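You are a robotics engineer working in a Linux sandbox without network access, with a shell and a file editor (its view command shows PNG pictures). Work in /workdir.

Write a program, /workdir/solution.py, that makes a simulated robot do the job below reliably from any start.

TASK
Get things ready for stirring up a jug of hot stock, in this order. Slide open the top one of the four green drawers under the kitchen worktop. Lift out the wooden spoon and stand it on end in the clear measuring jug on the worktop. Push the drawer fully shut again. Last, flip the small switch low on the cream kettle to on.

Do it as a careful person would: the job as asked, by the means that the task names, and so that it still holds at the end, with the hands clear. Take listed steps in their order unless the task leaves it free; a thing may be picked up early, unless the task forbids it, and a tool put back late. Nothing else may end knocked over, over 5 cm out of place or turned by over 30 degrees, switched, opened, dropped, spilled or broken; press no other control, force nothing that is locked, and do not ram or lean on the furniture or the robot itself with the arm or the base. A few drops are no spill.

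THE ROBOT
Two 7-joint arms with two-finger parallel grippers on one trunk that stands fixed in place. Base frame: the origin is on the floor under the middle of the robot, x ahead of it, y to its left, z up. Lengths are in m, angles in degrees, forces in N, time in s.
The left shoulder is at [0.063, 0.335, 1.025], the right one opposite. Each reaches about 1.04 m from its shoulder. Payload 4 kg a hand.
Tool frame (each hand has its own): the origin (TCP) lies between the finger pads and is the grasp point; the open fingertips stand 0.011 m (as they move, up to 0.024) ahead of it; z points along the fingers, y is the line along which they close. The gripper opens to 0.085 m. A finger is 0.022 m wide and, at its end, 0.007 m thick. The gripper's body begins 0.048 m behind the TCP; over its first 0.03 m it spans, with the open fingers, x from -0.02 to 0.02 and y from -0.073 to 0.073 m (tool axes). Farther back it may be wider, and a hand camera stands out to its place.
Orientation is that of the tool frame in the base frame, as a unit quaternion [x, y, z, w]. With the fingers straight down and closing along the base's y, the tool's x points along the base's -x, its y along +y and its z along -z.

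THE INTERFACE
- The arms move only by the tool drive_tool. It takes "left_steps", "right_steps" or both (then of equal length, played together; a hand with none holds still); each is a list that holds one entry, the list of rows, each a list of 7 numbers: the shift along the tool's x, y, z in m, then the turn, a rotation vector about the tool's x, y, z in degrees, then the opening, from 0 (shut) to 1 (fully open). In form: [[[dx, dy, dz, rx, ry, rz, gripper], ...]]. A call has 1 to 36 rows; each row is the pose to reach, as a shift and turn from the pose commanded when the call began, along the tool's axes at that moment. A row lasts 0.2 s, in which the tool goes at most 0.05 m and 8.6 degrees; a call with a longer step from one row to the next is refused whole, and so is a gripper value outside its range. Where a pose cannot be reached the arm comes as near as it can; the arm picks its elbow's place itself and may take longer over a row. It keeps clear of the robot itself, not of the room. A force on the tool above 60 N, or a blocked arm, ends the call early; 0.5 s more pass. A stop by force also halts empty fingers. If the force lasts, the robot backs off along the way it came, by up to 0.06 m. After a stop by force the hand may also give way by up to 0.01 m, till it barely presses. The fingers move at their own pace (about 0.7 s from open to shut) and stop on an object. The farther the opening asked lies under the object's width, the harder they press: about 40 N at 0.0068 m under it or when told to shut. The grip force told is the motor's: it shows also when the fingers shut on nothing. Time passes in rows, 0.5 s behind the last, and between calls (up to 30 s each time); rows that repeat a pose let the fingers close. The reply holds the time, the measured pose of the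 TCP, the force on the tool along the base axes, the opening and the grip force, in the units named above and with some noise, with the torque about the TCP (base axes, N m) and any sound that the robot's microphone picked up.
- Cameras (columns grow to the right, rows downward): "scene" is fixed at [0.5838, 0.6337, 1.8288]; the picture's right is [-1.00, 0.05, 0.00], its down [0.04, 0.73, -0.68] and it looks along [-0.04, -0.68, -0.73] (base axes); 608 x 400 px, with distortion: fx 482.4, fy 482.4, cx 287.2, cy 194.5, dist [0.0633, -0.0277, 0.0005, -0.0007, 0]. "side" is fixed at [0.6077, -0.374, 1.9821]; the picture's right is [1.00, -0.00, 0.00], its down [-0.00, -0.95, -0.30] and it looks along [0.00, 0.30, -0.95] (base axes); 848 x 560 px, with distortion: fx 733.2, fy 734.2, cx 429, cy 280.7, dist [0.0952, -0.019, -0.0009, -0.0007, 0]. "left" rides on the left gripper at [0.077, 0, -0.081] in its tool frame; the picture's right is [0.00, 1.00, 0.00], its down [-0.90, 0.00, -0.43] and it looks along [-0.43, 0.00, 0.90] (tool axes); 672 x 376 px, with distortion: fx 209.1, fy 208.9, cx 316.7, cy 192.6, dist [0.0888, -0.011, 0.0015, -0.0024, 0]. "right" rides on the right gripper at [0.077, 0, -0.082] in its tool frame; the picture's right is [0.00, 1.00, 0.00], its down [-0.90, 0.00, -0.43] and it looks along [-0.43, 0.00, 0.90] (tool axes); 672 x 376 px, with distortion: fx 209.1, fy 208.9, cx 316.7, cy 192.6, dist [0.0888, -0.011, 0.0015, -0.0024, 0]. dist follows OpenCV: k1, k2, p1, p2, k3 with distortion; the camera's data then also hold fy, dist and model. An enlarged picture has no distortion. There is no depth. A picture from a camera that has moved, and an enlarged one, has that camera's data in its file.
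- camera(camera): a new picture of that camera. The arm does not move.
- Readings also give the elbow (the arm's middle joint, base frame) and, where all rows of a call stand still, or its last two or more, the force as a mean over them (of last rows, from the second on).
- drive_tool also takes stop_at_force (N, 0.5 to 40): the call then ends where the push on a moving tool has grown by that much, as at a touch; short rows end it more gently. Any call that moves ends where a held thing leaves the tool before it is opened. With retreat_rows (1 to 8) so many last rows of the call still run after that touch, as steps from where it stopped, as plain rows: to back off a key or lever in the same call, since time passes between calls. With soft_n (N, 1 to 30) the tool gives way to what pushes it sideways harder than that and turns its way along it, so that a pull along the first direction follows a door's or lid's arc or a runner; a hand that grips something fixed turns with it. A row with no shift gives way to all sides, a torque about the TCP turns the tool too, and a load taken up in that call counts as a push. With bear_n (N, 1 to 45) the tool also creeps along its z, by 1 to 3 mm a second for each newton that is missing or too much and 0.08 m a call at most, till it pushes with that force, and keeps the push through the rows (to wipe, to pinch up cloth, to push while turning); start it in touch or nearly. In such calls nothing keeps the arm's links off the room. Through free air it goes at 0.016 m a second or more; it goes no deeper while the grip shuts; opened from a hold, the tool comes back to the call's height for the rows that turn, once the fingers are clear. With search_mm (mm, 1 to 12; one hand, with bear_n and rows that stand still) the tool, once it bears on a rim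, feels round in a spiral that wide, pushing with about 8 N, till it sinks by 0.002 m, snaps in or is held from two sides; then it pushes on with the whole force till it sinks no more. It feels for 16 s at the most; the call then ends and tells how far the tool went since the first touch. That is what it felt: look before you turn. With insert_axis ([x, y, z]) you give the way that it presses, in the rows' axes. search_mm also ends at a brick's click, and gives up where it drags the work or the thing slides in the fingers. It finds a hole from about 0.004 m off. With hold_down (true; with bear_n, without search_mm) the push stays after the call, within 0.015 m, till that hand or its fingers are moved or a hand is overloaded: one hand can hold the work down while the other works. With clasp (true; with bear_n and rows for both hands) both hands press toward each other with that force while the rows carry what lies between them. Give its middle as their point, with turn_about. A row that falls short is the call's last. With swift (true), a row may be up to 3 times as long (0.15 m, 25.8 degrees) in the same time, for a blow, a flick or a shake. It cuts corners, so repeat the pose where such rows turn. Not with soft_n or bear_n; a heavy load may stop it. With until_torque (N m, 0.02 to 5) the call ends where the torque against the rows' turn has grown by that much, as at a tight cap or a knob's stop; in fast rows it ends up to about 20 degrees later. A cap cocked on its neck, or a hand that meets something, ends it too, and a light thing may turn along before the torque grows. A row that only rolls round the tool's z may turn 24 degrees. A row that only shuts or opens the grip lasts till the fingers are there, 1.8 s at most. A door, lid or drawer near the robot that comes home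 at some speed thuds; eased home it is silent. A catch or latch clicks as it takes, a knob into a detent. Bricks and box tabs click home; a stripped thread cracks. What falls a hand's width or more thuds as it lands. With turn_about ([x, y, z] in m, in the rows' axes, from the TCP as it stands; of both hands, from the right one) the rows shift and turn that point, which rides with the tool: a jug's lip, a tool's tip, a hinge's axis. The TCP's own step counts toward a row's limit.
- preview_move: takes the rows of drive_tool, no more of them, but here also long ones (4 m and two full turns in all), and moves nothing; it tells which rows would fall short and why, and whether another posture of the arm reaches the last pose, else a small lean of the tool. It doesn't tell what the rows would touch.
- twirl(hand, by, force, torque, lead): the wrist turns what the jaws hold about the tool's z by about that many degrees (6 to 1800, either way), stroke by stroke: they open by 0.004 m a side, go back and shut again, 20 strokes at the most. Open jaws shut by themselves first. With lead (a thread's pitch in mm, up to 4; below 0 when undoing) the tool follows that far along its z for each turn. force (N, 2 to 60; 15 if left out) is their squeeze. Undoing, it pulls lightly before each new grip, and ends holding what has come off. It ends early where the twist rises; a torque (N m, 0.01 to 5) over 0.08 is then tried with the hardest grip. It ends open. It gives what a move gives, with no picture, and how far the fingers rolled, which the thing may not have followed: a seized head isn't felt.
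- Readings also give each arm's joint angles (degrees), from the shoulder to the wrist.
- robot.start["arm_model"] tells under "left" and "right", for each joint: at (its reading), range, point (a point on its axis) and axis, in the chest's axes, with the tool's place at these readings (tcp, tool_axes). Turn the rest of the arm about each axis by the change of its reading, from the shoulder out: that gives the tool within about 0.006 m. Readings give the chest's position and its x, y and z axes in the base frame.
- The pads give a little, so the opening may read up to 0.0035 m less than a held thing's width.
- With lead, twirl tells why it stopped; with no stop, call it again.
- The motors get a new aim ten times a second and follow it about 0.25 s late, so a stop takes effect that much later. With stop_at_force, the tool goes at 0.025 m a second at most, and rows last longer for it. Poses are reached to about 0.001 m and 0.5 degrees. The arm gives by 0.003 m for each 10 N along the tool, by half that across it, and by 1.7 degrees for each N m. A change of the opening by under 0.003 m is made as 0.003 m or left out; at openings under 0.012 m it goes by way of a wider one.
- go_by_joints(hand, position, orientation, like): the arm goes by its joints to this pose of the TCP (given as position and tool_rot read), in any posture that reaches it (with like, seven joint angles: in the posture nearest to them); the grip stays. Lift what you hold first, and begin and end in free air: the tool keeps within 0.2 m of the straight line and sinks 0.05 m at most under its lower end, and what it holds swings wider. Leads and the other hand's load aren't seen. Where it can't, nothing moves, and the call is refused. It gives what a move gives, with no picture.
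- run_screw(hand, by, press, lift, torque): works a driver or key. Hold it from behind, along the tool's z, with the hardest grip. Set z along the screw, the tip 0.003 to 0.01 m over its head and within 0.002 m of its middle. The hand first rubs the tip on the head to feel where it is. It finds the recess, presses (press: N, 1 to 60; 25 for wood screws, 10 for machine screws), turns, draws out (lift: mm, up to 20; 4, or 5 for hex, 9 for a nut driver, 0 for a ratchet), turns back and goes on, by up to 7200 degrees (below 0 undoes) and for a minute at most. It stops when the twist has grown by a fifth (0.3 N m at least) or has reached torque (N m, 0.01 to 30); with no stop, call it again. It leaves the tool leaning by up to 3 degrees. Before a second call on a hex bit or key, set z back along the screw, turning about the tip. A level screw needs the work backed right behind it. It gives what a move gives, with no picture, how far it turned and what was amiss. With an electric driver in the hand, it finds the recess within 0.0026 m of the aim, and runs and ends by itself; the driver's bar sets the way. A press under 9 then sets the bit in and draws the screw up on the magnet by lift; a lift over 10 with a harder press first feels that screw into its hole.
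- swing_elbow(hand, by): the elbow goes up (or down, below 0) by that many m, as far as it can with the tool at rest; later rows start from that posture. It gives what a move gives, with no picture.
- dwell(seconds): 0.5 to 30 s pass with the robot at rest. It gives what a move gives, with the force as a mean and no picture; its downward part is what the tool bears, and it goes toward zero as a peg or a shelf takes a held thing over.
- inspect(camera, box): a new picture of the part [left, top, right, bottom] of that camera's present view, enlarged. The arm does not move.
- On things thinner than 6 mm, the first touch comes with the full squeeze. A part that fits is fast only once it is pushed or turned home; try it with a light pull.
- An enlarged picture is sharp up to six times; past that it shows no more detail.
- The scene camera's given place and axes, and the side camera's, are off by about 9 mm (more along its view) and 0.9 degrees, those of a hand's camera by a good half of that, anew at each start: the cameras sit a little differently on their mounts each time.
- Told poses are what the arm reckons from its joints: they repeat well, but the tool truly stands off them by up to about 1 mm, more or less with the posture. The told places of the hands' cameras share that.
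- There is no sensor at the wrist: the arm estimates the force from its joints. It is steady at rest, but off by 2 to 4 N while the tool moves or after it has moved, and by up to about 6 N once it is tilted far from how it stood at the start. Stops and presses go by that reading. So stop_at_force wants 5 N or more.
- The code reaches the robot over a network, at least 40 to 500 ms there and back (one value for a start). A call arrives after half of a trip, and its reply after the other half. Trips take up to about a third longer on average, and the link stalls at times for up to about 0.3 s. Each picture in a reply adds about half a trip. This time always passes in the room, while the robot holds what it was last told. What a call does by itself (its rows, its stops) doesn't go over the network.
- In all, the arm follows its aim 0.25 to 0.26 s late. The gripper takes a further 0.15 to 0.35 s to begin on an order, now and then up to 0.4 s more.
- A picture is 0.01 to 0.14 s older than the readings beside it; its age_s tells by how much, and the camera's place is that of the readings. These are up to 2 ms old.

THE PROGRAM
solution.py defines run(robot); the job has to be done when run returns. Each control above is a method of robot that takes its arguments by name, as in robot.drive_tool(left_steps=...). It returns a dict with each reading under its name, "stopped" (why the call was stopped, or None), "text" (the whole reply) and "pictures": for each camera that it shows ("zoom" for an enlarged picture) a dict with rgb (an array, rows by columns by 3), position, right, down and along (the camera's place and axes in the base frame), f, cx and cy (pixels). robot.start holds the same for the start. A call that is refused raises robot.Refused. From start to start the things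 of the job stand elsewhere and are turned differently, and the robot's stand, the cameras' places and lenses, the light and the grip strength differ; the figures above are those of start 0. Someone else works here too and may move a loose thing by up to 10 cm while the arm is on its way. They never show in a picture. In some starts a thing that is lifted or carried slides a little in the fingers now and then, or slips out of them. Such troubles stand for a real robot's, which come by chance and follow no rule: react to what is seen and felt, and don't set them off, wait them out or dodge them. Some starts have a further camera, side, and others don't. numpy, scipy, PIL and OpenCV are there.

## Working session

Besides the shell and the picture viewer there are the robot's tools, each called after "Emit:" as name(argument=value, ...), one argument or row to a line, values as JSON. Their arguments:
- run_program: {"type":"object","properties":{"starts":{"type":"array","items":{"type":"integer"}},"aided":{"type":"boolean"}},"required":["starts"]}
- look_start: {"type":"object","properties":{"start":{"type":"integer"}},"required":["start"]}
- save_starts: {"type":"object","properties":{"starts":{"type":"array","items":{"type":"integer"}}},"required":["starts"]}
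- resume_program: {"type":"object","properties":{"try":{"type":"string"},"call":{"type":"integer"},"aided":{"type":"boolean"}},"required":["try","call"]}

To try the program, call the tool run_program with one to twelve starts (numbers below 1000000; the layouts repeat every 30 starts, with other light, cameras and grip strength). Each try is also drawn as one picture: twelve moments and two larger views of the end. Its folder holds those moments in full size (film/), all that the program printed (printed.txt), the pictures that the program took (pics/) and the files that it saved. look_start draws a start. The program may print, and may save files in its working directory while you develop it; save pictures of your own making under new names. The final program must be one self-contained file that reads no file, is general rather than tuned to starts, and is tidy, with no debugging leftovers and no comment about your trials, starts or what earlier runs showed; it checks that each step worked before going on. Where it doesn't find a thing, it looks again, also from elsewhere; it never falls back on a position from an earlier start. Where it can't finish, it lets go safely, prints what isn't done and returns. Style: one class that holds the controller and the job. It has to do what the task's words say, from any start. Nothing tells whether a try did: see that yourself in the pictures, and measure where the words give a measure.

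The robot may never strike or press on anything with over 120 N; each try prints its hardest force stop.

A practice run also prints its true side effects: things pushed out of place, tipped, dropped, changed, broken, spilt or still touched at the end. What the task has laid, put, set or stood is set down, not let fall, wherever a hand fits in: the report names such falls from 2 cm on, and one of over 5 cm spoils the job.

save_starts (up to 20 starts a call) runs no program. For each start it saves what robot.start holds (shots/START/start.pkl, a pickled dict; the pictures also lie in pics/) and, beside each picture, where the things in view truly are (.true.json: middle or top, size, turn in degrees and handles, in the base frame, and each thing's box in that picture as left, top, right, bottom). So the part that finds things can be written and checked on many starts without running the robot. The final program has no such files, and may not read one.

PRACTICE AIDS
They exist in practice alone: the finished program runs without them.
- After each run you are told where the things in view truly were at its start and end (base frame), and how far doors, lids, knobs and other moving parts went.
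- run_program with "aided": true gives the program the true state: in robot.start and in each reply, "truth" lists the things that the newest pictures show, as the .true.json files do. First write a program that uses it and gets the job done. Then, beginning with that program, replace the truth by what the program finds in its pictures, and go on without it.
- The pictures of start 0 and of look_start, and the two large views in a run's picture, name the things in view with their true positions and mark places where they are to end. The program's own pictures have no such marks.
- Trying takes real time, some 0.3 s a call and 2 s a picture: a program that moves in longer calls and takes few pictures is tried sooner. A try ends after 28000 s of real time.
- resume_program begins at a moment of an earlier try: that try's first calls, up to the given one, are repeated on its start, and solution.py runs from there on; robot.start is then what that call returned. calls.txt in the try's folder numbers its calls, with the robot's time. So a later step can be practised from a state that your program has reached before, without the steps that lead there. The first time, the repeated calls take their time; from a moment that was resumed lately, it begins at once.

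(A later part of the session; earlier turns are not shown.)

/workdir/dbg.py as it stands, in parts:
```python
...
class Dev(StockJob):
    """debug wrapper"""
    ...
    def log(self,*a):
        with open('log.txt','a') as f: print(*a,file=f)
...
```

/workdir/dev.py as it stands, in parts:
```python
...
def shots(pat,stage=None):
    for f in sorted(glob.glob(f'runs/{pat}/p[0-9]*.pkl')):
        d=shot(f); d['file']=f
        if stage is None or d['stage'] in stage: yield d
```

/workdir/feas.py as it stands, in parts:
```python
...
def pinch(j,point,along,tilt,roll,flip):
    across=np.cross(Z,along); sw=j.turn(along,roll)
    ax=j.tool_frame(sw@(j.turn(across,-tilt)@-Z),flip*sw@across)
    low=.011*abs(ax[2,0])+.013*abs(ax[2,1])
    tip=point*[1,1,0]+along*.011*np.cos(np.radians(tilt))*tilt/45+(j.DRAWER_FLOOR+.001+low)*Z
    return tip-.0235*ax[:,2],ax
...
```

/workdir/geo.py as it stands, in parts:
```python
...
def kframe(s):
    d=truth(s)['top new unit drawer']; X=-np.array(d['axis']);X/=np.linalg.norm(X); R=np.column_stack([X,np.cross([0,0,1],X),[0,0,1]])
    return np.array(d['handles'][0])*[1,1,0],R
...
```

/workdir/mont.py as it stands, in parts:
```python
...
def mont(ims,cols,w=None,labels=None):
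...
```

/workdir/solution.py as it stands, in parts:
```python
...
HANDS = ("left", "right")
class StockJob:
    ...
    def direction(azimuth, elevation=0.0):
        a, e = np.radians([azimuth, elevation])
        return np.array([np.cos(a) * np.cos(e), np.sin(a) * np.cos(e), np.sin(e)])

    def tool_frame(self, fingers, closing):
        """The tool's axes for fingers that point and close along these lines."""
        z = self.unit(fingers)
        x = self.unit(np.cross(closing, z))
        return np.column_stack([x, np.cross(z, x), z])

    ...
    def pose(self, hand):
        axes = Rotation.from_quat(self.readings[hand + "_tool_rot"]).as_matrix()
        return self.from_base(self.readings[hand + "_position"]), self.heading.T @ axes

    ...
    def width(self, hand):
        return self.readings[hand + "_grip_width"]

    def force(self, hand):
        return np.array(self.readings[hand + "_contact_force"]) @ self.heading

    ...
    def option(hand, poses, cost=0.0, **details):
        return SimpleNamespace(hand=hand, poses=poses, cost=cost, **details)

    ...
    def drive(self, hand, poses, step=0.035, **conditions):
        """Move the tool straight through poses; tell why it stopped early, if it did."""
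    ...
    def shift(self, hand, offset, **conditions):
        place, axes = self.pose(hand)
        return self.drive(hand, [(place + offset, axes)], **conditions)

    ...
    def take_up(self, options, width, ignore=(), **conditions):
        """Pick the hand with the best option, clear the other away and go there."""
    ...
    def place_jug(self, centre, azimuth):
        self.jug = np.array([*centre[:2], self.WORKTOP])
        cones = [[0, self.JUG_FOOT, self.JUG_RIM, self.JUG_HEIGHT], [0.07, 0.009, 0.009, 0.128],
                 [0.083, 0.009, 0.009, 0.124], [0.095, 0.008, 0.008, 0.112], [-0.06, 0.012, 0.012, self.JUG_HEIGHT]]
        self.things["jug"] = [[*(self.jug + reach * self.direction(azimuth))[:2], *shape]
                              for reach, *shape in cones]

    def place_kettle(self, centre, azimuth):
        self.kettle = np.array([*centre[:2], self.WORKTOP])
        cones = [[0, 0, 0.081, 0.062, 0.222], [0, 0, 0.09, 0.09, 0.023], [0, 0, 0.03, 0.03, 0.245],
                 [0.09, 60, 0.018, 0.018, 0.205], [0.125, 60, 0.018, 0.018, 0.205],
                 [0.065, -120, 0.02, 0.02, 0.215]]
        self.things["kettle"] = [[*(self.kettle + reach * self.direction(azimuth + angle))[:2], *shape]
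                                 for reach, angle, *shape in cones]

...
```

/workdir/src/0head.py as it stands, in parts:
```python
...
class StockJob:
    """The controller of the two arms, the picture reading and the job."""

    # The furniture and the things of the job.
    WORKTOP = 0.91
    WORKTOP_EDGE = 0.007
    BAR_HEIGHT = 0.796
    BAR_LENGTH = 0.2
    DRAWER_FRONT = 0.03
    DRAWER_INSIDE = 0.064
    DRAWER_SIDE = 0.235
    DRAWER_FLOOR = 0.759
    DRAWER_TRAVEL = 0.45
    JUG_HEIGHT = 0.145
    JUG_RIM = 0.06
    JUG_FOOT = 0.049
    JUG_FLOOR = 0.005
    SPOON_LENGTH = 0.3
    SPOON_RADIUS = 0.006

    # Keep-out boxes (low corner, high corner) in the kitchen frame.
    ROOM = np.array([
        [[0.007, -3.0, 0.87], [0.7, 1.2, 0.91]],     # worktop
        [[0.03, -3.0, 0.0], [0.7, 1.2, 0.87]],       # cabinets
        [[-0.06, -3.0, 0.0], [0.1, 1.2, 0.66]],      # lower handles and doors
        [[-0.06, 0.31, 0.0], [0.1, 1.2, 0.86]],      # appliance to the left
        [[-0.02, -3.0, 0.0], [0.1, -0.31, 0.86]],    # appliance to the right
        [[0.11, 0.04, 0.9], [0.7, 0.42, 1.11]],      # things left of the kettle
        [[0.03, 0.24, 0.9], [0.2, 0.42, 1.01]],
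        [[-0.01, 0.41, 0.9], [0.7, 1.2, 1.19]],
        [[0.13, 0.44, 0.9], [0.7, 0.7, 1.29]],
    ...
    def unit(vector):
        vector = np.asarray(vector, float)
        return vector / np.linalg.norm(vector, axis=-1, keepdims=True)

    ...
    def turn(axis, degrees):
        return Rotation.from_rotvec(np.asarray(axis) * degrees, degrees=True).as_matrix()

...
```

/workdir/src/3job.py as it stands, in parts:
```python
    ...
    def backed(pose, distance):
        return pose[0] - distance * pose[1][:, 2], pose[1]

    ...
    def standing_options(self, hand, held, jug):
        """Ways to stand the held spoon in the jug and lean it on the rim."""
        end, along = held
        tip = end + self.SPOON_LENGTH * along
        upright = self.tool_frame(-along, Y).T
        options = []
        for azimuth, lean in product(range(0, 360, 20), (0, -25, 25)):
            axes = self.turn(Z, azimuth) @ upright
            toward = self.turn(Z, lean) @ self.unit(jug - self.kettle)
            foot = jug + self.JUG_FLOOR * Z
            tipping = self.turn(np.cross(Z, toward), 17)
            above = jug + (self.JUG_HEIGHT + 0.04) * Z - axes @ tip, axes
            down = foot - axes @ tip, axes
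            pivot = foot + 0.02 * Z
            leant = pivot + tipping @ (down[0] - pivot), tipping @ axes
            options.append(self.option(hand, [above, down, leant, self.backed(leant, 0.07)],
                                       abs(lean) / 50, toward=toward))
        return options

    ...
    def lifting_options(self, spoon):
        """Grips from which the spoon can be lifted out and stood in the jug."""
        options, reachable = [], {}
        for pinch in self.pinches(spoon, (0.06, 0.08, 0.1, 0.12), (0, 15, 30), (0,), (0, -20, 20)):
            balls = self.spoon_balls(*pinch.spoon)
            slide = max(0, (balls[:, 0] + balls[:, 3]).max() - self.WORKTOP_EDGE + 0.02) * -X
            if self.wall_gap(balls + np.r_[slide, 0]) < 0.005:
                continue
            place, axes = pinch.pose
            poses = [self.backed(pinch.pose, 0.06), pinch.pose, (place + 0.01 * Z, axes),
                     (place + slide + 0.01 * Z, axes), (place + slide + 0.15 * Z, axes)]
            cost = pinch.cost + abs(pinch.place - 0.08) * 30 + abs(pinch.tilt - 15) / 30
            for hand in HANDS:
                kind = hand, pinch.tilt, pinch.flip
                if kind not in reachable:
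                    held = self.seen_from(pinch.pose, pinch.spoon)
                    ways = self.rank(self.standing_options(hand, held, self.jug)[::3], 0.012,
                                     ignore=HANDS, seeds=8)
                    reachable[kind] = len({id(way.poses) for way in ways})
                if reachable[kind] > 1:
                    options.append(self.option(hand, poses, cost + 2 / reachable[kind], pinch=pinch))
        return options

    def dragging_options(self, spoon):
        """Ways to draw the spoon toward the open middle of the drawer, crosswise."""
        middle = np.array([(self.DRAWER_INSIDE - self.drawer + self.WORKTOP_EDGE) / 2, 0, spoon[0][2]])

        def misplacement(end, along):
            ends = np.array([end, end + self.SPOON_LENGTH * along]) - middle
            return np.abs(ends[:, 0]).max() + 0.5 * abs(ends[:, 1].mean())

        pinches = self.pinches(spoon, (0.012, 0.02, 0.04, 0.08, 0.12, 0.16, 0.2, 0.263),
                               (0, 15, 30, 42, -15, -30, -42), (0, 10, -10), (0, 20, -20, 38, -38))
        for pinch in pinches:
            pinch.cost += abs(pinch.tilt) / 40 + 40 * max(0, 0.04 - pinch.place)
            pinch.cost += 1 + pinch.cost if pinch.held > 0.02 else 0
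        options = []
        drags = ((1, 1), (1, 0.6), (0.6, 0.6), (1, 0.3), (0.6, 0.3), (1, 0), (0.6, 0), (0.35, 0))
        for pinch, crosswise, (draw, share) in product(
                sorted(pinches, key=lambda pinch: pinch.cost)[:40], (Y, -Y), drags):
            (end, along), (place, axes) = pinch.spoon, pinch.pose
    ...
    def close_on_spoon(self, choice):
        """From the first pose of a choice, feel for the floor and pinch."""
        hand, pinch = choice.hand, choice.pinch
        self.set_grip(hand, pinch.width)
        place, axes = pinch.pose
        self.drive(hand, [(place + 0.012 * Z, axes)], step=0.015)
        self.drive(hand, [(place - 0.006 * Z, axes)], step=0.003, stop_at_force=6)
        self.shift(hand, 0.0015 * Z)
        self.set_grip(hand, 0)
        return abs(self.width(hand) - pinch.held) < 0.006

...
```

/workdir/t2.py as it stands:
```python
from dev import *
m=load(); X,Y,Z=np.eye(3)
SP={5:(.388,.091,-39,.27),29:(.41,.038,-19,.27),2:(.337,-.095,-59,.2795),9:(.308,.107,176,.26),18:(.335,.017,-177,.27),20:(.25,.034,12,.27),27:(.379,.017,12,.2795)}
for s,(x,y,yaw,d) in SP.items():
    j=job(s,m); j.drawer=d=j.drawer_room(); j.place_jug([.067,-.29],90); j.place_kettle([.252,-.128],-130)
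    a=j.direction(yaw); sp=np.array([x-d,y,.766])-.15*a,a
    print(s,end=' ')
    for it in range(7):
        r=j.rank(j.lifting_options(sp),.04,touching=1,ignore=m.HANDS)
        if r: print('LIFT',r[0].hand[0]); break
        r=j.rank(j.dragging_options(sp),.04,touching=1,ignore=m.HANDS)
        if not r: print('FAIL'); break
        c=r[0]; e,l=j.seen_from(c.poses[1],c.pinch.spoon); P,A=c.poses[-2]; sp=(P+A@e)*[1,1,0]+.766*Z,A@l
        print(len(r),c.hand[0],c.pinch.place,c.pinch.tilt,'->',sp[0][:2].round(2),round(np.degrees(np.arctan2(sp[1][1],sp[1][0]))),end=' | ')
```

Emit:
run_program(
  starts=[5,17,29,24,16],
  aided=true,
)

```text
start 5: the program ran to its end; ended at 384 s after 174 calls; force stops 0; side effects: none; picture: runs/011_start5/film.png
truly, at the start (base frame, m): top new unit drawer middle [0.693, 0.332, 0.778], slid to 0.0 (shut 0.0, open 0.475); measuring jug middle [0.762, 0.012, 0.982], turned 135.0 degrees; kettle switch middle [0.798, 0.136, 0.948], turned to 0.0 degrees (shut 0.0, open 14.0); microwave power dial middle [0.214, 0.506, 1.104], turned to 180.0 degrees (shut 0.0, open 180.0); microwave timer dial middle [0.214, 0.506, 1.007], turned to 0.0 degrees (shut 0.0, open 300.0); mug middle [0.373, 0.444, 0.957], turned -105.0 degrees; toaster cancel button middle [0.497, 0.37, 0.948], slid to -0.0 (shut 0.0, open 0.002); toaster browning dial middle [0.537, 0.325, 0.948], turned to 100.0 degrees (shut 0.0, open 250.0); toaster lever middle [0.593, 0.424, 1.036], slid to -0.0 (shut 0.0, open 0.076); teaspoon middle [0.585, 0.19, 0.917], turned 145.0 degrees; milk jug middle [0.338, 0.674, 1.23], turned 135.0 degrees
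truly, at the end (base frame, m): top new unit drawer middle [0.507, 0.147, 0.778], slid to 0.2626 (shut 0.0, open 0.475); wooden spoon middle [0.545, 0.317, 0.767], turned 6.0 degrees; measuring jug middle [0.762, 0.012, 0.982], turned 135.0 degrees; kettle switch middle [0.798, 0.136, 0.948], turned to 0.0 degrees (shut 0.0, open 14.0); teaspoon middle [0.585, 0.19, 0.917], turned 145.0 degrees; toaster browning dial middle [0.537, 0.325, 0.948], turned to 100.0 degrees (shut 0.0, open 250.0); toaster cancel button middle [0.497, 0.37, 0.948], slid to -0.0 (shut 0.0, open 0.002); microwave door middle [0.071, 0.687, 1.051], turned to 0.0 degrees (shut 0.0, open 100.0); mug middle [0.373, 0.444, 0.957], turned -105.0 degrees; toaster lever middle [0.593, 0.424, 1.036], slid to -0.0 (shut 0.0, open 0.076); kettle base middle [0.788, 0.247, 0.921], turned -25.0 degrees; microwave power dial middle [0.214, 0.506, 1.104], turned to 180.0 degrees (shut 0.0, open 180.0); kettle middle [0.817, 0.233, 1.024], turned -25.0 degrees; toaster middle [0.615, 0.445, 1.005], turned -45.0 degrees; kettle lid middle [0.792, 0.246, 1.125], turned to -0.0 degrees (shut 0.0, open 82.0); microwave timer dial middle [0.214, 0.506, 1.007], turned to 0.0 degrees (shut 0.0, open 300.0)
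truly, parts that move: top new unit drawer slides from 0 (shut) to 475 (open) mm: 0 at the start, 0 to 262.6 on the way, 262.6 at the end; kettle switch turns from 0 (shut) to 14 (open) degrees: 0 at the start, 0 to 0 on the way, 0 at the end; microwave power dial turns from 0 (shut) to 180 (open) degrees: 180 at the start, 180 to 180 on the way, 180 at the end; microwave timer dial turns from 0 (shut) to 300 (open) degrees: 0 at the start, 0 to 0 on the way, 0 at the end; toaster cancel button slides from 0 (shut) to 2 (open) mm: -0 at the start, -0 to -0 on the way, -0 at the end; toaster browning dial turns from 0 (shut) to 250 (open) degrees: 100 at the start, 100 to 100 on the way, 100 at the end; toaster lever slides from 0 (shut) to 76 (open) mm: -0 at the start, -0 to -0 on the way, -0 at the end; kettle lid turns from 0 (shut) to 82 (open) degrees: -0 at the start, -0 to -0 on the way, -0 at the end
the spoon is out of reach

start 17: the program ran to its end; ended at 279 s after 114 calls; force stops 0; side effects: none; picture: runs/011_start17/film.png
truly, at the start (base frame, m): top new unit drawer middle [1.075, 0.196, 0.778], slid to 0.0 (shut 0.0, open 0.475); measuring jug middle [0.897, -0.08, 0.982], turned 90.0 degrees; kettle switch middle [1.01, -0.018, 0.948], turned to 0.0 degrees (shut 0.0, open 14.0)
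truly, at the end (base frame, m): top new unit drawer middle [1.075, 0.196, 0.778], slid to 0.0 (shut 0.0, open 0.475); wooden spoon middle [0.86, -0.129, 1.056], turned 33.0 degrees; measuring jug middle [0.897, -0.08, 0.982], turned 90.0 degrees; kettle switch middle [1.011, -0.017, 0.939], turned to 14.0 degrees (shut 0.0, open 14.0); teaspoon middle [0.898, 0.17, 0.917], turned 100.0 degrees; kettle lid middle [1.084, 0.064, 1.125], turned to -0.0 degrees (shut 0.0, open 82.0); kettle middle [1.093, 0.038, 1.024], turned -70.0 degrees; toaster browning dial middle [0.959, 0.3, 0.948], turned to 100.0 degrees (shut 0.0, open 250.0); kettle base middle [1.082, 0.067, 0.921], turned -70.0 degrees; toaster cancel button middle [0.963, 0.36, 0.948], slid to -0.0 (shut 0.0, open 0.002); toaster lever middle [1.069, 0.33, 1.036], slid to -0.0 (shut 0.0, open 0.076); toaster middle [1.1, 0.33, 1.005], turned -90.0 degrees; kitchen scale middle [1.028, -0.25, 0.919], turned -90.0 degrees; kitchen scale tare button middle [0.942, -0.305, 0.929], slid to -0.0 (shut 0.0, open 0.002); washing machine soap drawer middle [0.935, -0.206, 0.75], slid to 0.0 (shut 0.0, open 0.2); mug middle [0.928, 0.5, 0.957], turned -150.0 degrees
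truly, parts that move: top new unit drawer slides from 0 (shut) to 475 (open) mm: 0 at the start, 0 to 444.7 on the way, 0 at the end; kettle switch turns from 0 (shut) to 14 (open) degrees: 0 at the start, 0 to 14 on the way, 14 at the end; kettle lid turns from 0 (shut) to 82 (open) degrees: -0 at the start, -0 to -0 on the way, -0 at the end; toaster browning dial turns from 0 (shut) to 250 (open) degrees: 100 at the start, 100 to 100 on the way, 100 at the end; microwave power dial turns from 0 (shut) to 180 (open) degrees: 180 at the start, 180 to 180 on the way, 180 at the end; microwave timer dial turns from 0 (shut) to 300 (open) degrees: 0 at the start, 0 to 0 on the way, 0 at the end; kitchen scale tare button slides from 0 (shut) to 2 (open) mm: -0 at the start, -0 to -0 on the way, -0 at the end; toaster cancel button slides from 0 (shut) to 2 (open) mm: -0 at the start, -0 to -0 on the way, -0 at the end

start 29: the program ran to its end; ended at 300 s after 140 calls; force stops 0; side effects: none; picture: runs/011_start29/film.png
truly, at the start (base frame, m): top new unit drawer middle [0.693, 0.403, 0.778], slid to 0.0 (shut 0.0, open 0.475); measuring jug middle [0.762, 0.082, 0.982], turned 135.0 degrees; kettle switch middle [0.798, 0.206, 0.948], turned to 0.0 degrees (shut 0.0, open 14.0); microwave power dial middle [0.214, 0.576, 1.104], turned to 180.0 degrees (shut 0.0, open 180.0); toaster browning dial middle [0.537, 0.396, 0.948], turned to 100.0 degrees (shut 0.0, open 250.0); teaspoon middle [0.585, 0.26, 0.917], turned 145.0 degrees; toaster cancel button middle [0.497, 0.441, 0.948], slid to -0.0 (shut 0.0, open 0.002); mug middle [0.373, 0.515, 0.957], turned -105.0 degrees
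truly, at the end (base frame, m): top new unit drawer middle [0.693, 0.403, 0.778], slid to 0.0 (shut 0.0, open 0.475); wooden spoon middle [0.77, 0.033, 1.038], turned 86.0 degrees; measuring jug middle [0.762, 0.082, 0.982], turned 135.0 degrees; kettle switch middle [0.798, 0.208, 0.939], turned to 14.0 degrees (shut 0.0, open 14.0); kettle lid middle [0.792, 0.316, 1.125], turned to -0.0 degrees (shut 0.0, open 82.0); teaspoon middle [0.585, 0.26, 0.917], turned 145.0 degrees; kettle middle [0.817, 0.304, 1.024], turned -25.0 degrees; kettle base middle [0.788, 0.317, 0.921], turned -25.0 degrees; toaster browning dial middle [0.537, 0.396, 0.948], turned to 100.0 degrees (shut 0.0, open 250.0); toaster lever middle [0.593, 0.494, 1.036], slid to -0.0 (shut 0.0, open 0.076); toaster cancel button middle [0.497, 0.441, 0.948], slid to -0.0 (shut 0.0, open 0.002); toaster middle [0.615, 0.516, 1.005], turned -45.0 degrees; kitchen scale middle [0.974, 0.055, 0.919], turned -45.0 degrees; kitchen scale tare button middle [0.952, -0.045, 0.929], slid to -0.0 (shut 0.0, open 0.002); washing machine soap drawer middle [0.878, 0.02, 0.75], slid to 0.0 (shut 0.0, open 0.2)
truly, parts that move: top new unit drawer slides from 0 (shut) to 475 (open) mm: 0 at the start, 0 to 264.5 on the way, 0 at the end; kettle switch turns from 0 (shut) to 14 (open) degrees: 0 at the start, 0 to 14 on the way, 14 at the end; microwave power dial turns from 0 (shut) to 180 (open) degrees: 180 at the start, 180 to 180 on the way, 180 at the end; toaster browning dial turns from 0 (shut) to 250 (open) degrees: 100 at the start, 100 to 100 on the way, 100 at the end; toaster cancel button slides from 0 (shut) to 2 (open) mm: -0 at the start, -0 to -0 on the way, -0 at the end; toaster lever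 slides from 0 (shut) to 76 (open) mm: -0 at the start, -0 to -0 on the way, -0 at the end; kettle lid turns from 0 (shut) to 82 (open) degrees: -0 at the start, -0 to -0 on the way, -0 at the end; microwave timer dial turns from 0 (shut) to 300 (open) degrees: 0 at the start, 0 to 0 on the way, 0 at the end

start 24: the program ran to its end; ended at 297 s after 130 calls; force stops 0; side effects: none; picture: runs/011_start24/film.png
truly, at the start (base frame, m): top new unit drawer middle [0.969, -0.198, 0.778], slid to 0.0 (shut 0.0, open 0.475); measuring jug middle [0.648, -0.267, 0.982], turned 45.0 degrees; kettle switch middle [0.772, -0.303, 0.948], turned to 0.0 degrees (shut 0.0, open 14.0)
truly, at the end (base frame, m): top new unit drawer middle [0.969, -0.198, 0.778], slid to 0.0 (shut 0.0, open 0.475); wooden spoon middle [0.61, -0.249, 1.038], turned -41.0 degrees; measuring jug middle [0.648, -0.267, 0.982], turned 45.0 degrees; kettle switch middle [0.773, -0.303, 0.939], turned to 14.0 degrees (shut 0.0, open 14.0); kitchen scale middle [0.621, -0.48, 0.919], turned -135.0 degrees; kitchen scale tare button middle [0.521, -0.458, 0.929], slid to -0.0 (shut 0.0, open 0.002); dosing cup middle [0.592, -0.678, 0.94], turned -135.0 degrees; kettle middle [0.87, -0.322, 1.024], turned -115.0 degrees; washing machine soap drawer middle [0.586, -0.383, 0.75], slid to 0.0 (shut 0.0, open 0.2); kettle lid middle [0.882, -0.297, 1.125], turned to -0.0 degrees (shut 0.0, open 82.0); radio volume knob middle [0.697, -0.738, 0.966], turned to 0.0 degrees (shut 0.0, open 270.0); mug middle [0.373, -0.614, 0.957], turned -115.0 degrees; kettle base middle [0.883, -0.294, 0.921], turned -115.0 degrees; radio middle [0.77, -0.743, 1.006], turned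 -139.0 degrees; radio tuning knob middle [0.662, -0.769, 0.966], turned to 0.0 degrees (shut 0.0, open 270.0); washing machine program dial middle [0.397, -0.442, 0.756], turned to -0.0 degrees (shut 0.0, open 315.0)
truly, parts that move: top new unit drawer slides from 0 (shut) to 475 (open) mm: 0 at the start, 0 to 447 on the way, 0 at the end; kettle switch turns from 0 (shut) to 14 (open) degrees: 0 at the start, 0 to 14 on the way, 14 at the end; kitchen scale tare button slides from 0 (shut) to 2 (open) mm: -0 at the start, -0 to -0 on the way, -0 at the end; washing machine start button slides from 0 (shut) to 2 (open) mm: -0 at the start, -0 to -0 on the way, -0 at the end; kettle lid turns from 0 (shut) to 82 (open) degrees: -0 at the start, -0 to -0 on the way, -0 at the end; washing machine soap drawer slides from 0 (shut) to 200 (open) mm: 0 at the start, 0 to 0 on the way, 0 at the end; toaster browning dial turns from 0 (shut) to 250 (open) degrees: 100 at the start, 100 to 100 on the way, 100 at the end; toaster cancel button slides from 0 (shut) to 2 (open) mm: -0 at the start, -0 to -0 on the way, -0 at the end

start 16: the program ran to its end; ended at 246 s after 107 calls; force stops 0; side effects: none; picture: runs/011_start16/film.png
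truly, at the start (base frame, m): top new unit drawer middle [0.925, 0.145, 0.778], slid to 0.0 (shut 0.0, open 0.475); measuring jug middle [0.747, -0.13, 0.982], turned 90.0 degrees; kettle switch middle [0.86, -0.068, 0.948], turned to 0.0 degrees (shut 0.0, open 14.0)
truly, at the end (base frame, m): top new unit drawer middle [0.925, 0.145, 0.778], slid to 0.0 (shut 0.0, open 0.475); wooden spoon middle [0.709, -0.178, 1.053], turned 36.0 degrees; measuring jug middle [0.747, -0.13, 0.982], turned 90.0 degrees; kettle switch middle [0.861, -0.067, 0.939], turned to 14.0 degrees (shut 0.0, open 14.0); kettle lid middle [0.934, 0.014, 1.125], turned to -0.0 degrees (shut 0.0, open 82.0); kettle middle [0.943, -0.013, 1.024], turned -70.0 degrees; teaspoon middle [0.748, 0.12, 0.917], turned 100.0 degrees; kettle base middle [0.932, 0.017, 0.921], turned -70.0 degrees; toaster browning dial middle [0.81, 0.25, 0.948], turned to 100.0 degrees (shut 0.0, open 250.0); kitchen scale middle [0.878, -0.3, 0.919], turned -90.0 degrees; toaster lever middle [0.919, 0.28, 1.036], slid to -0.0 (shut 0.0, open 0.076); kitchen scale tare button middle [0.792, -0.355, 0.929], slid to -0.0 (shut 0.0, open 0.002); toaster cancel button middle [0.813, 0.31, 0.948], slid to -0.0 (shut 0.0, open 0.002); toaster middle [0.95, 0.28, 1.005], turned -90.0 degrees; grout float middle [-0.42, -0.12, 0.855], turned 84.0 degrees; washing machine soap drawer middle [0.785, -0.256, 0.75], slid to 0.0 (shut 0.0, open 0.2)
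truly, parts that move: top new unit drawer slides from 0 (shut) to 475 (open) mm: 0 at the start, 0 to 447.5 on the way, 0 at the end; kettle switch turns from 0 (shut) to 14 (open) degrees: 0 at the start, 0 to 14 on the way, 14 at the end; kettle lid turns from 0 (shut) to 82 (open) degrees: -0 at the start, -0 to -0 on the way, -0 at the end; toaster browning dial turns from 0 (shut) to 250 (open) degrees: 100 at the start, 100 to 100 on the way, 100 at the end; toaster lever slides from 0 (shut) to 76 (open) mm: -0 at the start, -0 to -0 on the way, -0 at the end; kitchen scale tare button slides from 0 (shut) to 2 (open) mm: -0 at the start, -0 to -0 on the way, -0 at the end; washing machine soap drawer slides from 0 (shut) to 200 (open) mm: 0 at the start, 0 to 0 on the way, 0 at the end; toaster cancel button slides from 0 (shut) to 2 (open) mm: -0 at the start, -0 to -0 on the way, -0 at the end
```

```bash
cd /workdir
cat > lg.sh <<'EOF'
#!/bin/bash
grep -v go_by runs/$1/log.txt | sed 's/q=\[[^]]*\]//; s/stopped in row//; s/ (\(left\|right\) hand): the force on the tool changed by as much as was asked[^[]*/ TOUCH /; s/drive //; s/stop_at_force/F/; s/  */ /g; s/\[.stopped[^,]*,\?/[/' | cut -c1-${2:-150}
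EOF
chmod +x lg.sh; ./lg.sh 011_start5 | sed -n '/>> drawer/,$p' | head -24; for s in 17 29 24 16; do echo == $s; ./lg.sh 011_start$s 200 | grep -E "stood|left the|cpu"; ./lg.sh 011_start$s 260 | grep -B1 ">> switch"; done
```

```text
>> drawer 0.2629023012451584
 #41 t=100.6 r p=[-0.298 -0.028 0.805] F=[ 0.7 1.3 -2.4] w=0.0851 
>> found spoon [0.127 0.092 0.767] [ 0.79 -0.62 0.02] tilt 0 jug [ 0.067 -0.275 0.982] 0
 #50 t=122.0 r p=[-0.139 0. 0.98 ] F=[-0.1 0.1 -2.3] w=0.0399 
>> pregrasp spoon [0.127 0.092 0.767] [ 0.79 -0.62 0.02] tilt 0 jug [ 0.067 -0.275 0.982] 0
 #53 t=126.5 r p=[-0.023 0.162 0.831] F=[-0.7 1.3 -2.4] w=0.0441 
 #54 t=128.3 r p=[0.016 0.17 0.8 ] F=[-4.4 -1.1 1.4] w=0.0441 
 #55 t=129.6 r p=[0.015 0.17 0.798] F=[-2.6 -0.4 -0.1] w=0.0441 {'F': 6} 3 TOUCH [ as far along as the tool got"]
 #56 t=130.5 r p=[0.015 0.17 0.798] F=[-4.7 0.7 -3.5] w=0.0441 
 #57 t=132.3 r p=[0.015 0.17 0.798] F=[-5.1 2. -3.1] w=0.0 
 #58 t=134.5 r p=[0.015 0.17 0.797] F=[-0.4 1. -0.4] w=0.0437 
 #59 t=135.9 r p=[-0.02 0.163 0.84 ] F=[-0.4 0.1 -2.2] w=0.0437 
 #60 t=138.5 r p=[-0.02 0.162 0.84 ] F=[-0.2 -0.2 -2.2] w=0.0851 
>> found spoon [0.127 0.092 0.767] [ 0.79 -0.62 0.02] tilt 0 jug [ 0.067 -0.275 0.982] 0
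 #68 t=156.6 r p=[-0.151 -0.034 0.966] F=[ 1.1 0.4 -0.8] w=0.0399 
>> pregrasp spoon [0.127 0.092 0.767] [ 0.79 -0.62 0.02] tilt 0 jug [ 0.067 -0.275 0.982] 0
 #72 t=165.0 r p=[-0.023 0.162 0.831] F=[-1.8 -0.2 -1.5] w=0.0441 
 #73 t=166.7 r p=[0.016 0.17 0.8 ] F=[-5.7 -0.6 1.1] w=0.0441 
 #74 t=168.1 r p=[0.015 0.17 0.796] F=[-1.2 -0.1 -3.3] w=0.0441 {'F': 6} 3 TOUCH [ as far along as the tool got"]
 #75 t=169.0 r p=[0.015 0.17 0.797] F=[-4.8 -1.3 -5.2] w=0.0441 
 #76 t=170.7 r p=[0.015 0.17 0.798] F=[-6.9 -0.7 -4. ] w=0.0 
 #77 t=173.1 r p=[0.016 0.17 0.798] F=[ 0. 0.8 -2.1] w=0.0437 
 #78 t=174.4 r p=[-0.02 0.162 0.839] F=[-0.3 0.6 -2.3] w=0.0437 
 #79 t=176.9 r p=[-0.02 0.162 0.84 ] F=[-0.6 -0.1 -2.6] w=0.0851 
== 17
>> stood spoon [ 0.03 -0.324 1.056] [ 0.29 0.22 -0.93] tilt 98 jug [ 0.067 -0.275 0.982] 0
>> cpu 12.312420565
 #102 t=263.9 l p=[ 0.166 -0.2 0.962] F=[ 1.3 -3.3 -0.9] w=0.0 {'F': 6} ['heard: click']
>> switch 14.0
 #104 t=266.0 l p=[ 0.165 -0.199 0.96 ] F=[ 0. -1.6 -1.9] w=0.0 {'F': 12} 
>> switch 14.0
 #106 t=267.3 l p=[ 0.166 -0.2 0.959] F=[ 1.3 -2.4 -1.3] w=0.0 {'F': 20} 
>> switch 14.0
 #108 t=268.6 l p=[ 0.165 -0.199 0.961] F=[ 2. -2.2 -0.8] w=0.0 {'F': 30} 
>> switch 14.0
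== 29
>> stood spoon [ 0.037 -0.316 1.038] [ 0.41 0.37 -0.83] tilt 125 jug [ 0.066 -0.276 0.982] 0
>> cpu 21.018771006
 #129 t=289.6 l p=[ 0.167 -0.21 0.974] F=[-0.7 -1. 1.9] w=0.0 {'F': 6} 9 TOUCH [ as far along as the tool got"]
>> switch 0.3
 #131 t=290.9 l p=[ 0.166 -0.211 0.968] F=[-2.1 0.7 -2.1] w=0.0 {'F': 12} ['heard: click']
>> switch 14.0
 #133 t=291.9 l p=[ 0.167 -0.21 0.968] F=[-1.1 -0.8 -1.1] w=0.0 {'F': 20} 
>> switch 14.0
 #135 t=292.8 l p=[ 0.167 -0.211 0.969] F=[ 1. 0.7 -2.3] w=0.0 {'F': 30} 
>> switch 14.0
== 24
>> stood spoon [ 0.027 -0.29 1.038] [ 0.55 0.04 -0.83] tilt 124 jug [ 0.066 -0.276 0.982] 0
>> cpu 17.805127208000002
 #114 t=281.4 r p=[ 0.178 -0.224 0.974] F=[-1.7 0.6 3.4] w=0.0 {'F': 6} 
>> switch 0.8
 #116 t=282.6 r p=[ 0.179 -0.224 0.966] F=[-0.7 2.3 0.2] w=0.0 {'F': 12} ['heard: click']
>> switch 14.0
 #118 t=283.8 r p=[ 0.177 -0.224 0.97 ] F=[ 0.3 1.4 -0.9] w=0.0 {'F': 20} 
>> switch 14.0
 #120 t=284.7 r p=[ 0.178 -0.224 0.971] F=[ 0. 1.4 -0.9] w=0.0 {'F': 30} 
>> switch 14.0
== 16
>> stood spoon [ 0.029 -0.323 1.053] [ 0.3 0.25 -0.92] tilt 106 jug [ 0.067 -0.275 0.982] 0
>> cpu 16.140762606
 #95 t=235.2 l p=[ 0.167 -0.212 0.972] F=[ 1.3 -0.1 0.9] w=0.0 {'F': 6} 
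>> switch 0.5
 #97 t=236.4 l p=[ 0.167 -0.212 0.968] F=[ 2.4 -1.1 -0.4] w=0.0 {'F': 12} 
>> switch 14.0
 #99 t=237.4 l p=[ 0.167 -0.211 0.965] F=[ 1.9 -0.6 -3.2] w=0.0 {'F': 20} 
>> switch 14.0
 #101 t=238.6 l p=[ 0.168 -0.21 0.968] F=[ 3. -0.5 -3.9] w=0.0 {'F': 30} 
>> switch 14.0
```

```bash
cd /workdir && grep -E "^  #(54|55|114) " runs/011_start5/log.txt runs/011_start24/log.txt | cut -c1-260; grep -n -B3 ">> drawer" runs/011_start16/log.txt | cut -c1-120; cat > e5.py <<'EOF'
    def survey(j):
        j.origin,j.heading=pickle.loads(FR); j.drawer=.4475; j.grips={h:j.width(h)/.085 for h in HANDS}
        j.place_jug([.067,-.29],90); j.place_kettle([.252,-.128],-130)
        ax=j.tool_frame(j.direction(0,-8),Y)
        c=j.take_up([j.option(h,[(np.array([-.06,0,.894]),a)]) for h in HANDS for a in [j.tool_frame(j.direction(0,-12),-Y)]],0.0)
        h=c.hand; ax=c.poses[0][1]
        j.shift(h,.06*X,step=.003,stop_at_force=6); P,A=j.pose(h); print('edge',(P+.024*A[:,2]+.011*A[:,0]).round(4),(P+.024*A[:,2]).round(4),j.force(h))
        j.shift(h,-.02*X); j.drive(h,[(np.array([-.04,0,.845]),j.tool_frame(j.direction(0,-12),-Y))]); j.shift(h,.04*X,step=.004,stop_at_force=6)
        j.shift(h,.04*Z,step=.003,stop_at_force=6); P,A=j.pose(h); print('under',P.round(4),A[:,0].round(2),j.force(h))
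        j.shift(h,-.01*Z); j.shift(h,.04*X,step=.003,stop_at_force=6); P,A=j.pose(h); print('deep',P.round(4),j.force(h))
        j.shift(h,-.1*X)
def run(robot): Dev(robot).survey()
EOF
python3 -c "
import pickle; from geo import kframe
print('FR=',pickle.dumps(kframe(16)))" >> e5.py; cat src/[0-9]*.py dbg.py e5.py > solution.py
```

```text
runs/011_start5/log.txt:  #54 t=128.3 drive r p=[0.016 0.17  0.8  ] F=[-4.4 -1.1  1.4] w=0.0441 q=[42, 58, -35, 95, -58, -29, -123]    
runs/011_start5/log.txt:  #55 t=129.6 drive r p=[0.015 0.17  0.798] F=[-2.6 -0.4 -0.1] w=0.0441 q=[42, 58, -35, 95, -58, -29, -123]  {'stop_at_force': 6} stopped in row 3 (right hand): the force on the tool changed by as much as was asked; the commanded pose n
runs/011_start5/log.txt:  #114 t=254.9 drive r p=[-0.02   0.162  0.839] F=[ 0.2  0.4 -1.8] w=0.0847 q=[37, 52, -41, 101, -64, -32, -118]    
runs/011_start24/log.txt:  #54 t=136.2 go_by l p=[-0.528  0.178  0.944] F=[-4.3 -0.1 -0.8] w=0.0852 q=[-19, 38, 33, 92, 121, -80, 33] 0.0   
runs/011_start24/log.txt:  #55 t=139.7 go_by l p=[-0.32   0.058  1.092] F=[-4.   0.4  1.2] w=0.0852 q=[9, 28, 28, 71, 136, -84, -21] 1.0   
runs/011_start24/log.txt:  #114 t=281.4 drive r p=[ 0.178 -0.224  0.974] F=[-1.7  0.6  3.4] w=0.0 q=[-33, 67, -65, 45, 18, 72, 98]  {'stop_at_force': 6}  
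29-  #37 t=99.7 drive r p=[-0.447 -0.001  0.796] F=[ 1.6 -0.7 -0.5] w=0.0112 q=[82, 65, -32, 97, 84, 91, -72]  {'stop_at
30-  #38 t=101.7 drive r p=[-0.447 -0.001  0.796] F=[-2.1  2.1 -0.5] w=0.0401 q=[82, 65, -32, 97, 84, 90, -72]    
31-  #39 t=102.8 drive r p=[-0.487  0.001  0.819] F=[-3.2  2.3 -2.2] w=0.0401 q=[85, 63, -34, 96, 80, 93, -71]    
32:>> drawer 0.44700000000000006
```

Emit:
resume_program(
  try="011_start16",
  call=39,
)

```text
start 16: the program ran to its end; ended at 138 s after 15 calls; force stops 0; side effects: none; picture: runs/012_start16/film.png
truly, at the start (base frame, m): top new unit drawer middle [0.925, 0.145, 0.778], slid to 0.0 (shut 0.0, open 0.475); measuring jug middle [0.747, -0.13, 0.982], turned 90.0 degrees; kettle switch middle [0.86, -0.068, 0.948], turned to 0.0 degrees (shut 0.0, open 14.0)
truly, at the end (base frame, m): top new unit drawer middle [0.478, 0.145, 0.778], slid to 0.4475 (shut 0.0, open 0.475); wooden spoon middle [0.556, 0.058, 0.767], turned 61.0 degrees; measuring jug middle [0.747, -0.13, 0.982], turned 90.0 degrees; kettle switch middle [0.86, -0.068, 0.948], turned to 0.0 degrees (shut 0.0, open 14.0); teaspoon middle [0.748, 0.12, 0.917], turned 100.0 degrees; toaster browning dial middle [0.81, 0.25, 0.948], turned to 100.0 degrees (shut 0.0, open 250.0); toaster cancel button middle [0.813, 0.31, 0.948], slid to -0.0 (shut 0.0, open 0.002); kettle base middle [0.932, 0.017, 0.921], turned -70.0 degrees; mug middle [0.778, 0.45, 0.957], turned -150.0 degrees; second new unit drawer middle [0.925, 0.145, 0.635], slid to 0.0 (shut 0.0, open 0.475); toaster lever middle [0.919, 0.28, 1.036], slid to -0.0 (shut 0.0, open 0.076); kettle middle [0.943, -0.013, 1.024], turned -70.0 degrees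; toaster middle [0.95, 0.28, 1.005], turned -90.0 degrees; kettle lid middle [0.934, 0.014, 1.125], turned to -0.0 degrees (shut 0.0, open 82.0); washing machine soap drawer middle [0.785, -0.256, 0.75], slid to 0.0 (shut 0.0, open 0.2)
truly, parts that move: top new unit drawer slides from 0 (shut) to 475 (open) mm: 0 at the start, 0 to 447.5 on the way, 447.5 at the end; kettle switch turns from 0 (shut) to 14 (open) degrees: 0 at the start, 0 to 0 on the way, 0 at the end; kettle lid turns from 0 (shut) to 82 (open) degrees: -0 at the start, -0 to -0 on the way, -0 at the end; toaster browning dial turns from 0 (shut) to 250 (open) degrees: 100 at the start, 100 to 100 on the way, 100 at the end; toaster lever slides from 0 (shut) to 76 (open) mm: -0 at the start, -0 to -0 on the way, -0 at the end; kitchen scale tare button slides from 0 (shut) to 2 (open) mm: -0 at the start, -0 to -0 on the way, -0 at the end; washing machine soap drawer slides from 0 (shut) to 200 (open) mm: 0 at the start, 0 to 0 on the way, 0 at the end; toaster cancel button slides from 0 (shut) to 2 (open) mm: -0 at the start, -0 to -0 on the way, -0 at the end
edge [-1.900e-03 -3.000e-04  8.993e-01] [-4.200e-03 -3.000e-04  8.886e-01] [-5.4  2.8 -1.3]
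under [-6.000e-04  8.000e-04  8.586e-01] [0.2  0.   0.98] [-5.8  0.6 -1.1]
deep [0.0325 0.0012 0.8476] [-7.4  2.5 -0.9]
```

```bash
cd /workdir
python3 - <<'EOF'
s=open('src/0head.py').read()
s=s.replace("WORKTOP_EDGE = 0.007","WORKTOP_EDGE = 0.0").replace("[[0.007, -3.0, 0.87]","[[0.0, -3.0, 0.87]")
open('src/0head.py','w').write(s)
s=open('src/3job.py').read()
s=s.replace("(0, 15, 30, 42, -15, -30, -42), (0, 10, -10), (0, 20, -20, 38, -38))","(0, 15, 30, 40, 48, -15, -30, -40), (0, 10, -10), (0, 20, -20, 38, -38))")
s=s.replace('''        place, axes = pinch.pose
        self.drive(hand, [(place + 0.012 * Z, axes)], step=0.015)
        self.drive(hand, [(place - 0.006 * Z, axes)], step=0.003, stop_at_force=6)
''','''        self.drive(hand, [self.backed(pinch.pose, 0.015)], step=0.015)
        self.drive(hand, [self.backed(pinch.pose, -0.006)], step=0.003, stop_at_force=6)
''')
s=s.replace("        self.shift(hand, 0.0015 * Z)\n","        self.drive(hand, [self.backed(self.pose(hand), 0.0015)])\n")
s=s.replace('''        for azimuth, lean in product(range(0, 360, 20), (0, -25, 25)):
            axes = self.turn(Z, azimuth) @ upright
            toward = self.turn(Z, lean) @ self.unit(jug - self.kettle)
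''','''        for azimuth in range(0, 360, 10):
            axes = self.turn(Z, azimuth) @ upright
            away = axes[:, 1] @ self.unit(jug - self.kettle)
            toward = axes[:, 1] * (1 if away > 0 else -1)
''').replace("abs(lean) / 50","3 * (1 - abs(away))").replace("self.standing_options(hand, held, self.jug)[::3]","self.standing_options(hand, held, self.jug)[::2]")
open('src/3job.py','w').write(s)
EOF
python3 t2.py; python3 - <<'EOF'
from dev import *; from mont import mont
ims=[d['pic']['rgb'][...,::-1] for d in shots('011_start17') if d['stage'][:3] in ('cal','fro')]
ims+=[d['pic']['rgb'][...,::-1] for d in shots('011_start29') if d['stage'][:3] in ('cal','fro')]
cv2.imwrite('v/a.png',mont(ims,3,500))
EOF
```

```text
5 FAIL
29 194 r 0.02 48 -> [-0.06 -0.05] 62 | 2341 l 0.04 15 -> [-0.1  -0.15] 90 | LIFT r
2 921 l 0.04 48 -> [-0.12  0.12] -70 | LIFT r
9 1795 r 0.263 -30 -> [-0.1  -0.15] 90 | LIFT r
18 2880 l 0.263 -15 -> [-0.1   0.15] -90 | LIFT r
20 2539 l 0.08 0 -> [-0.1  -0.15] 90 | LIFT r
27 795 l 0.012 40 -> [-0.11  0.09] -49 | LIFT r
```

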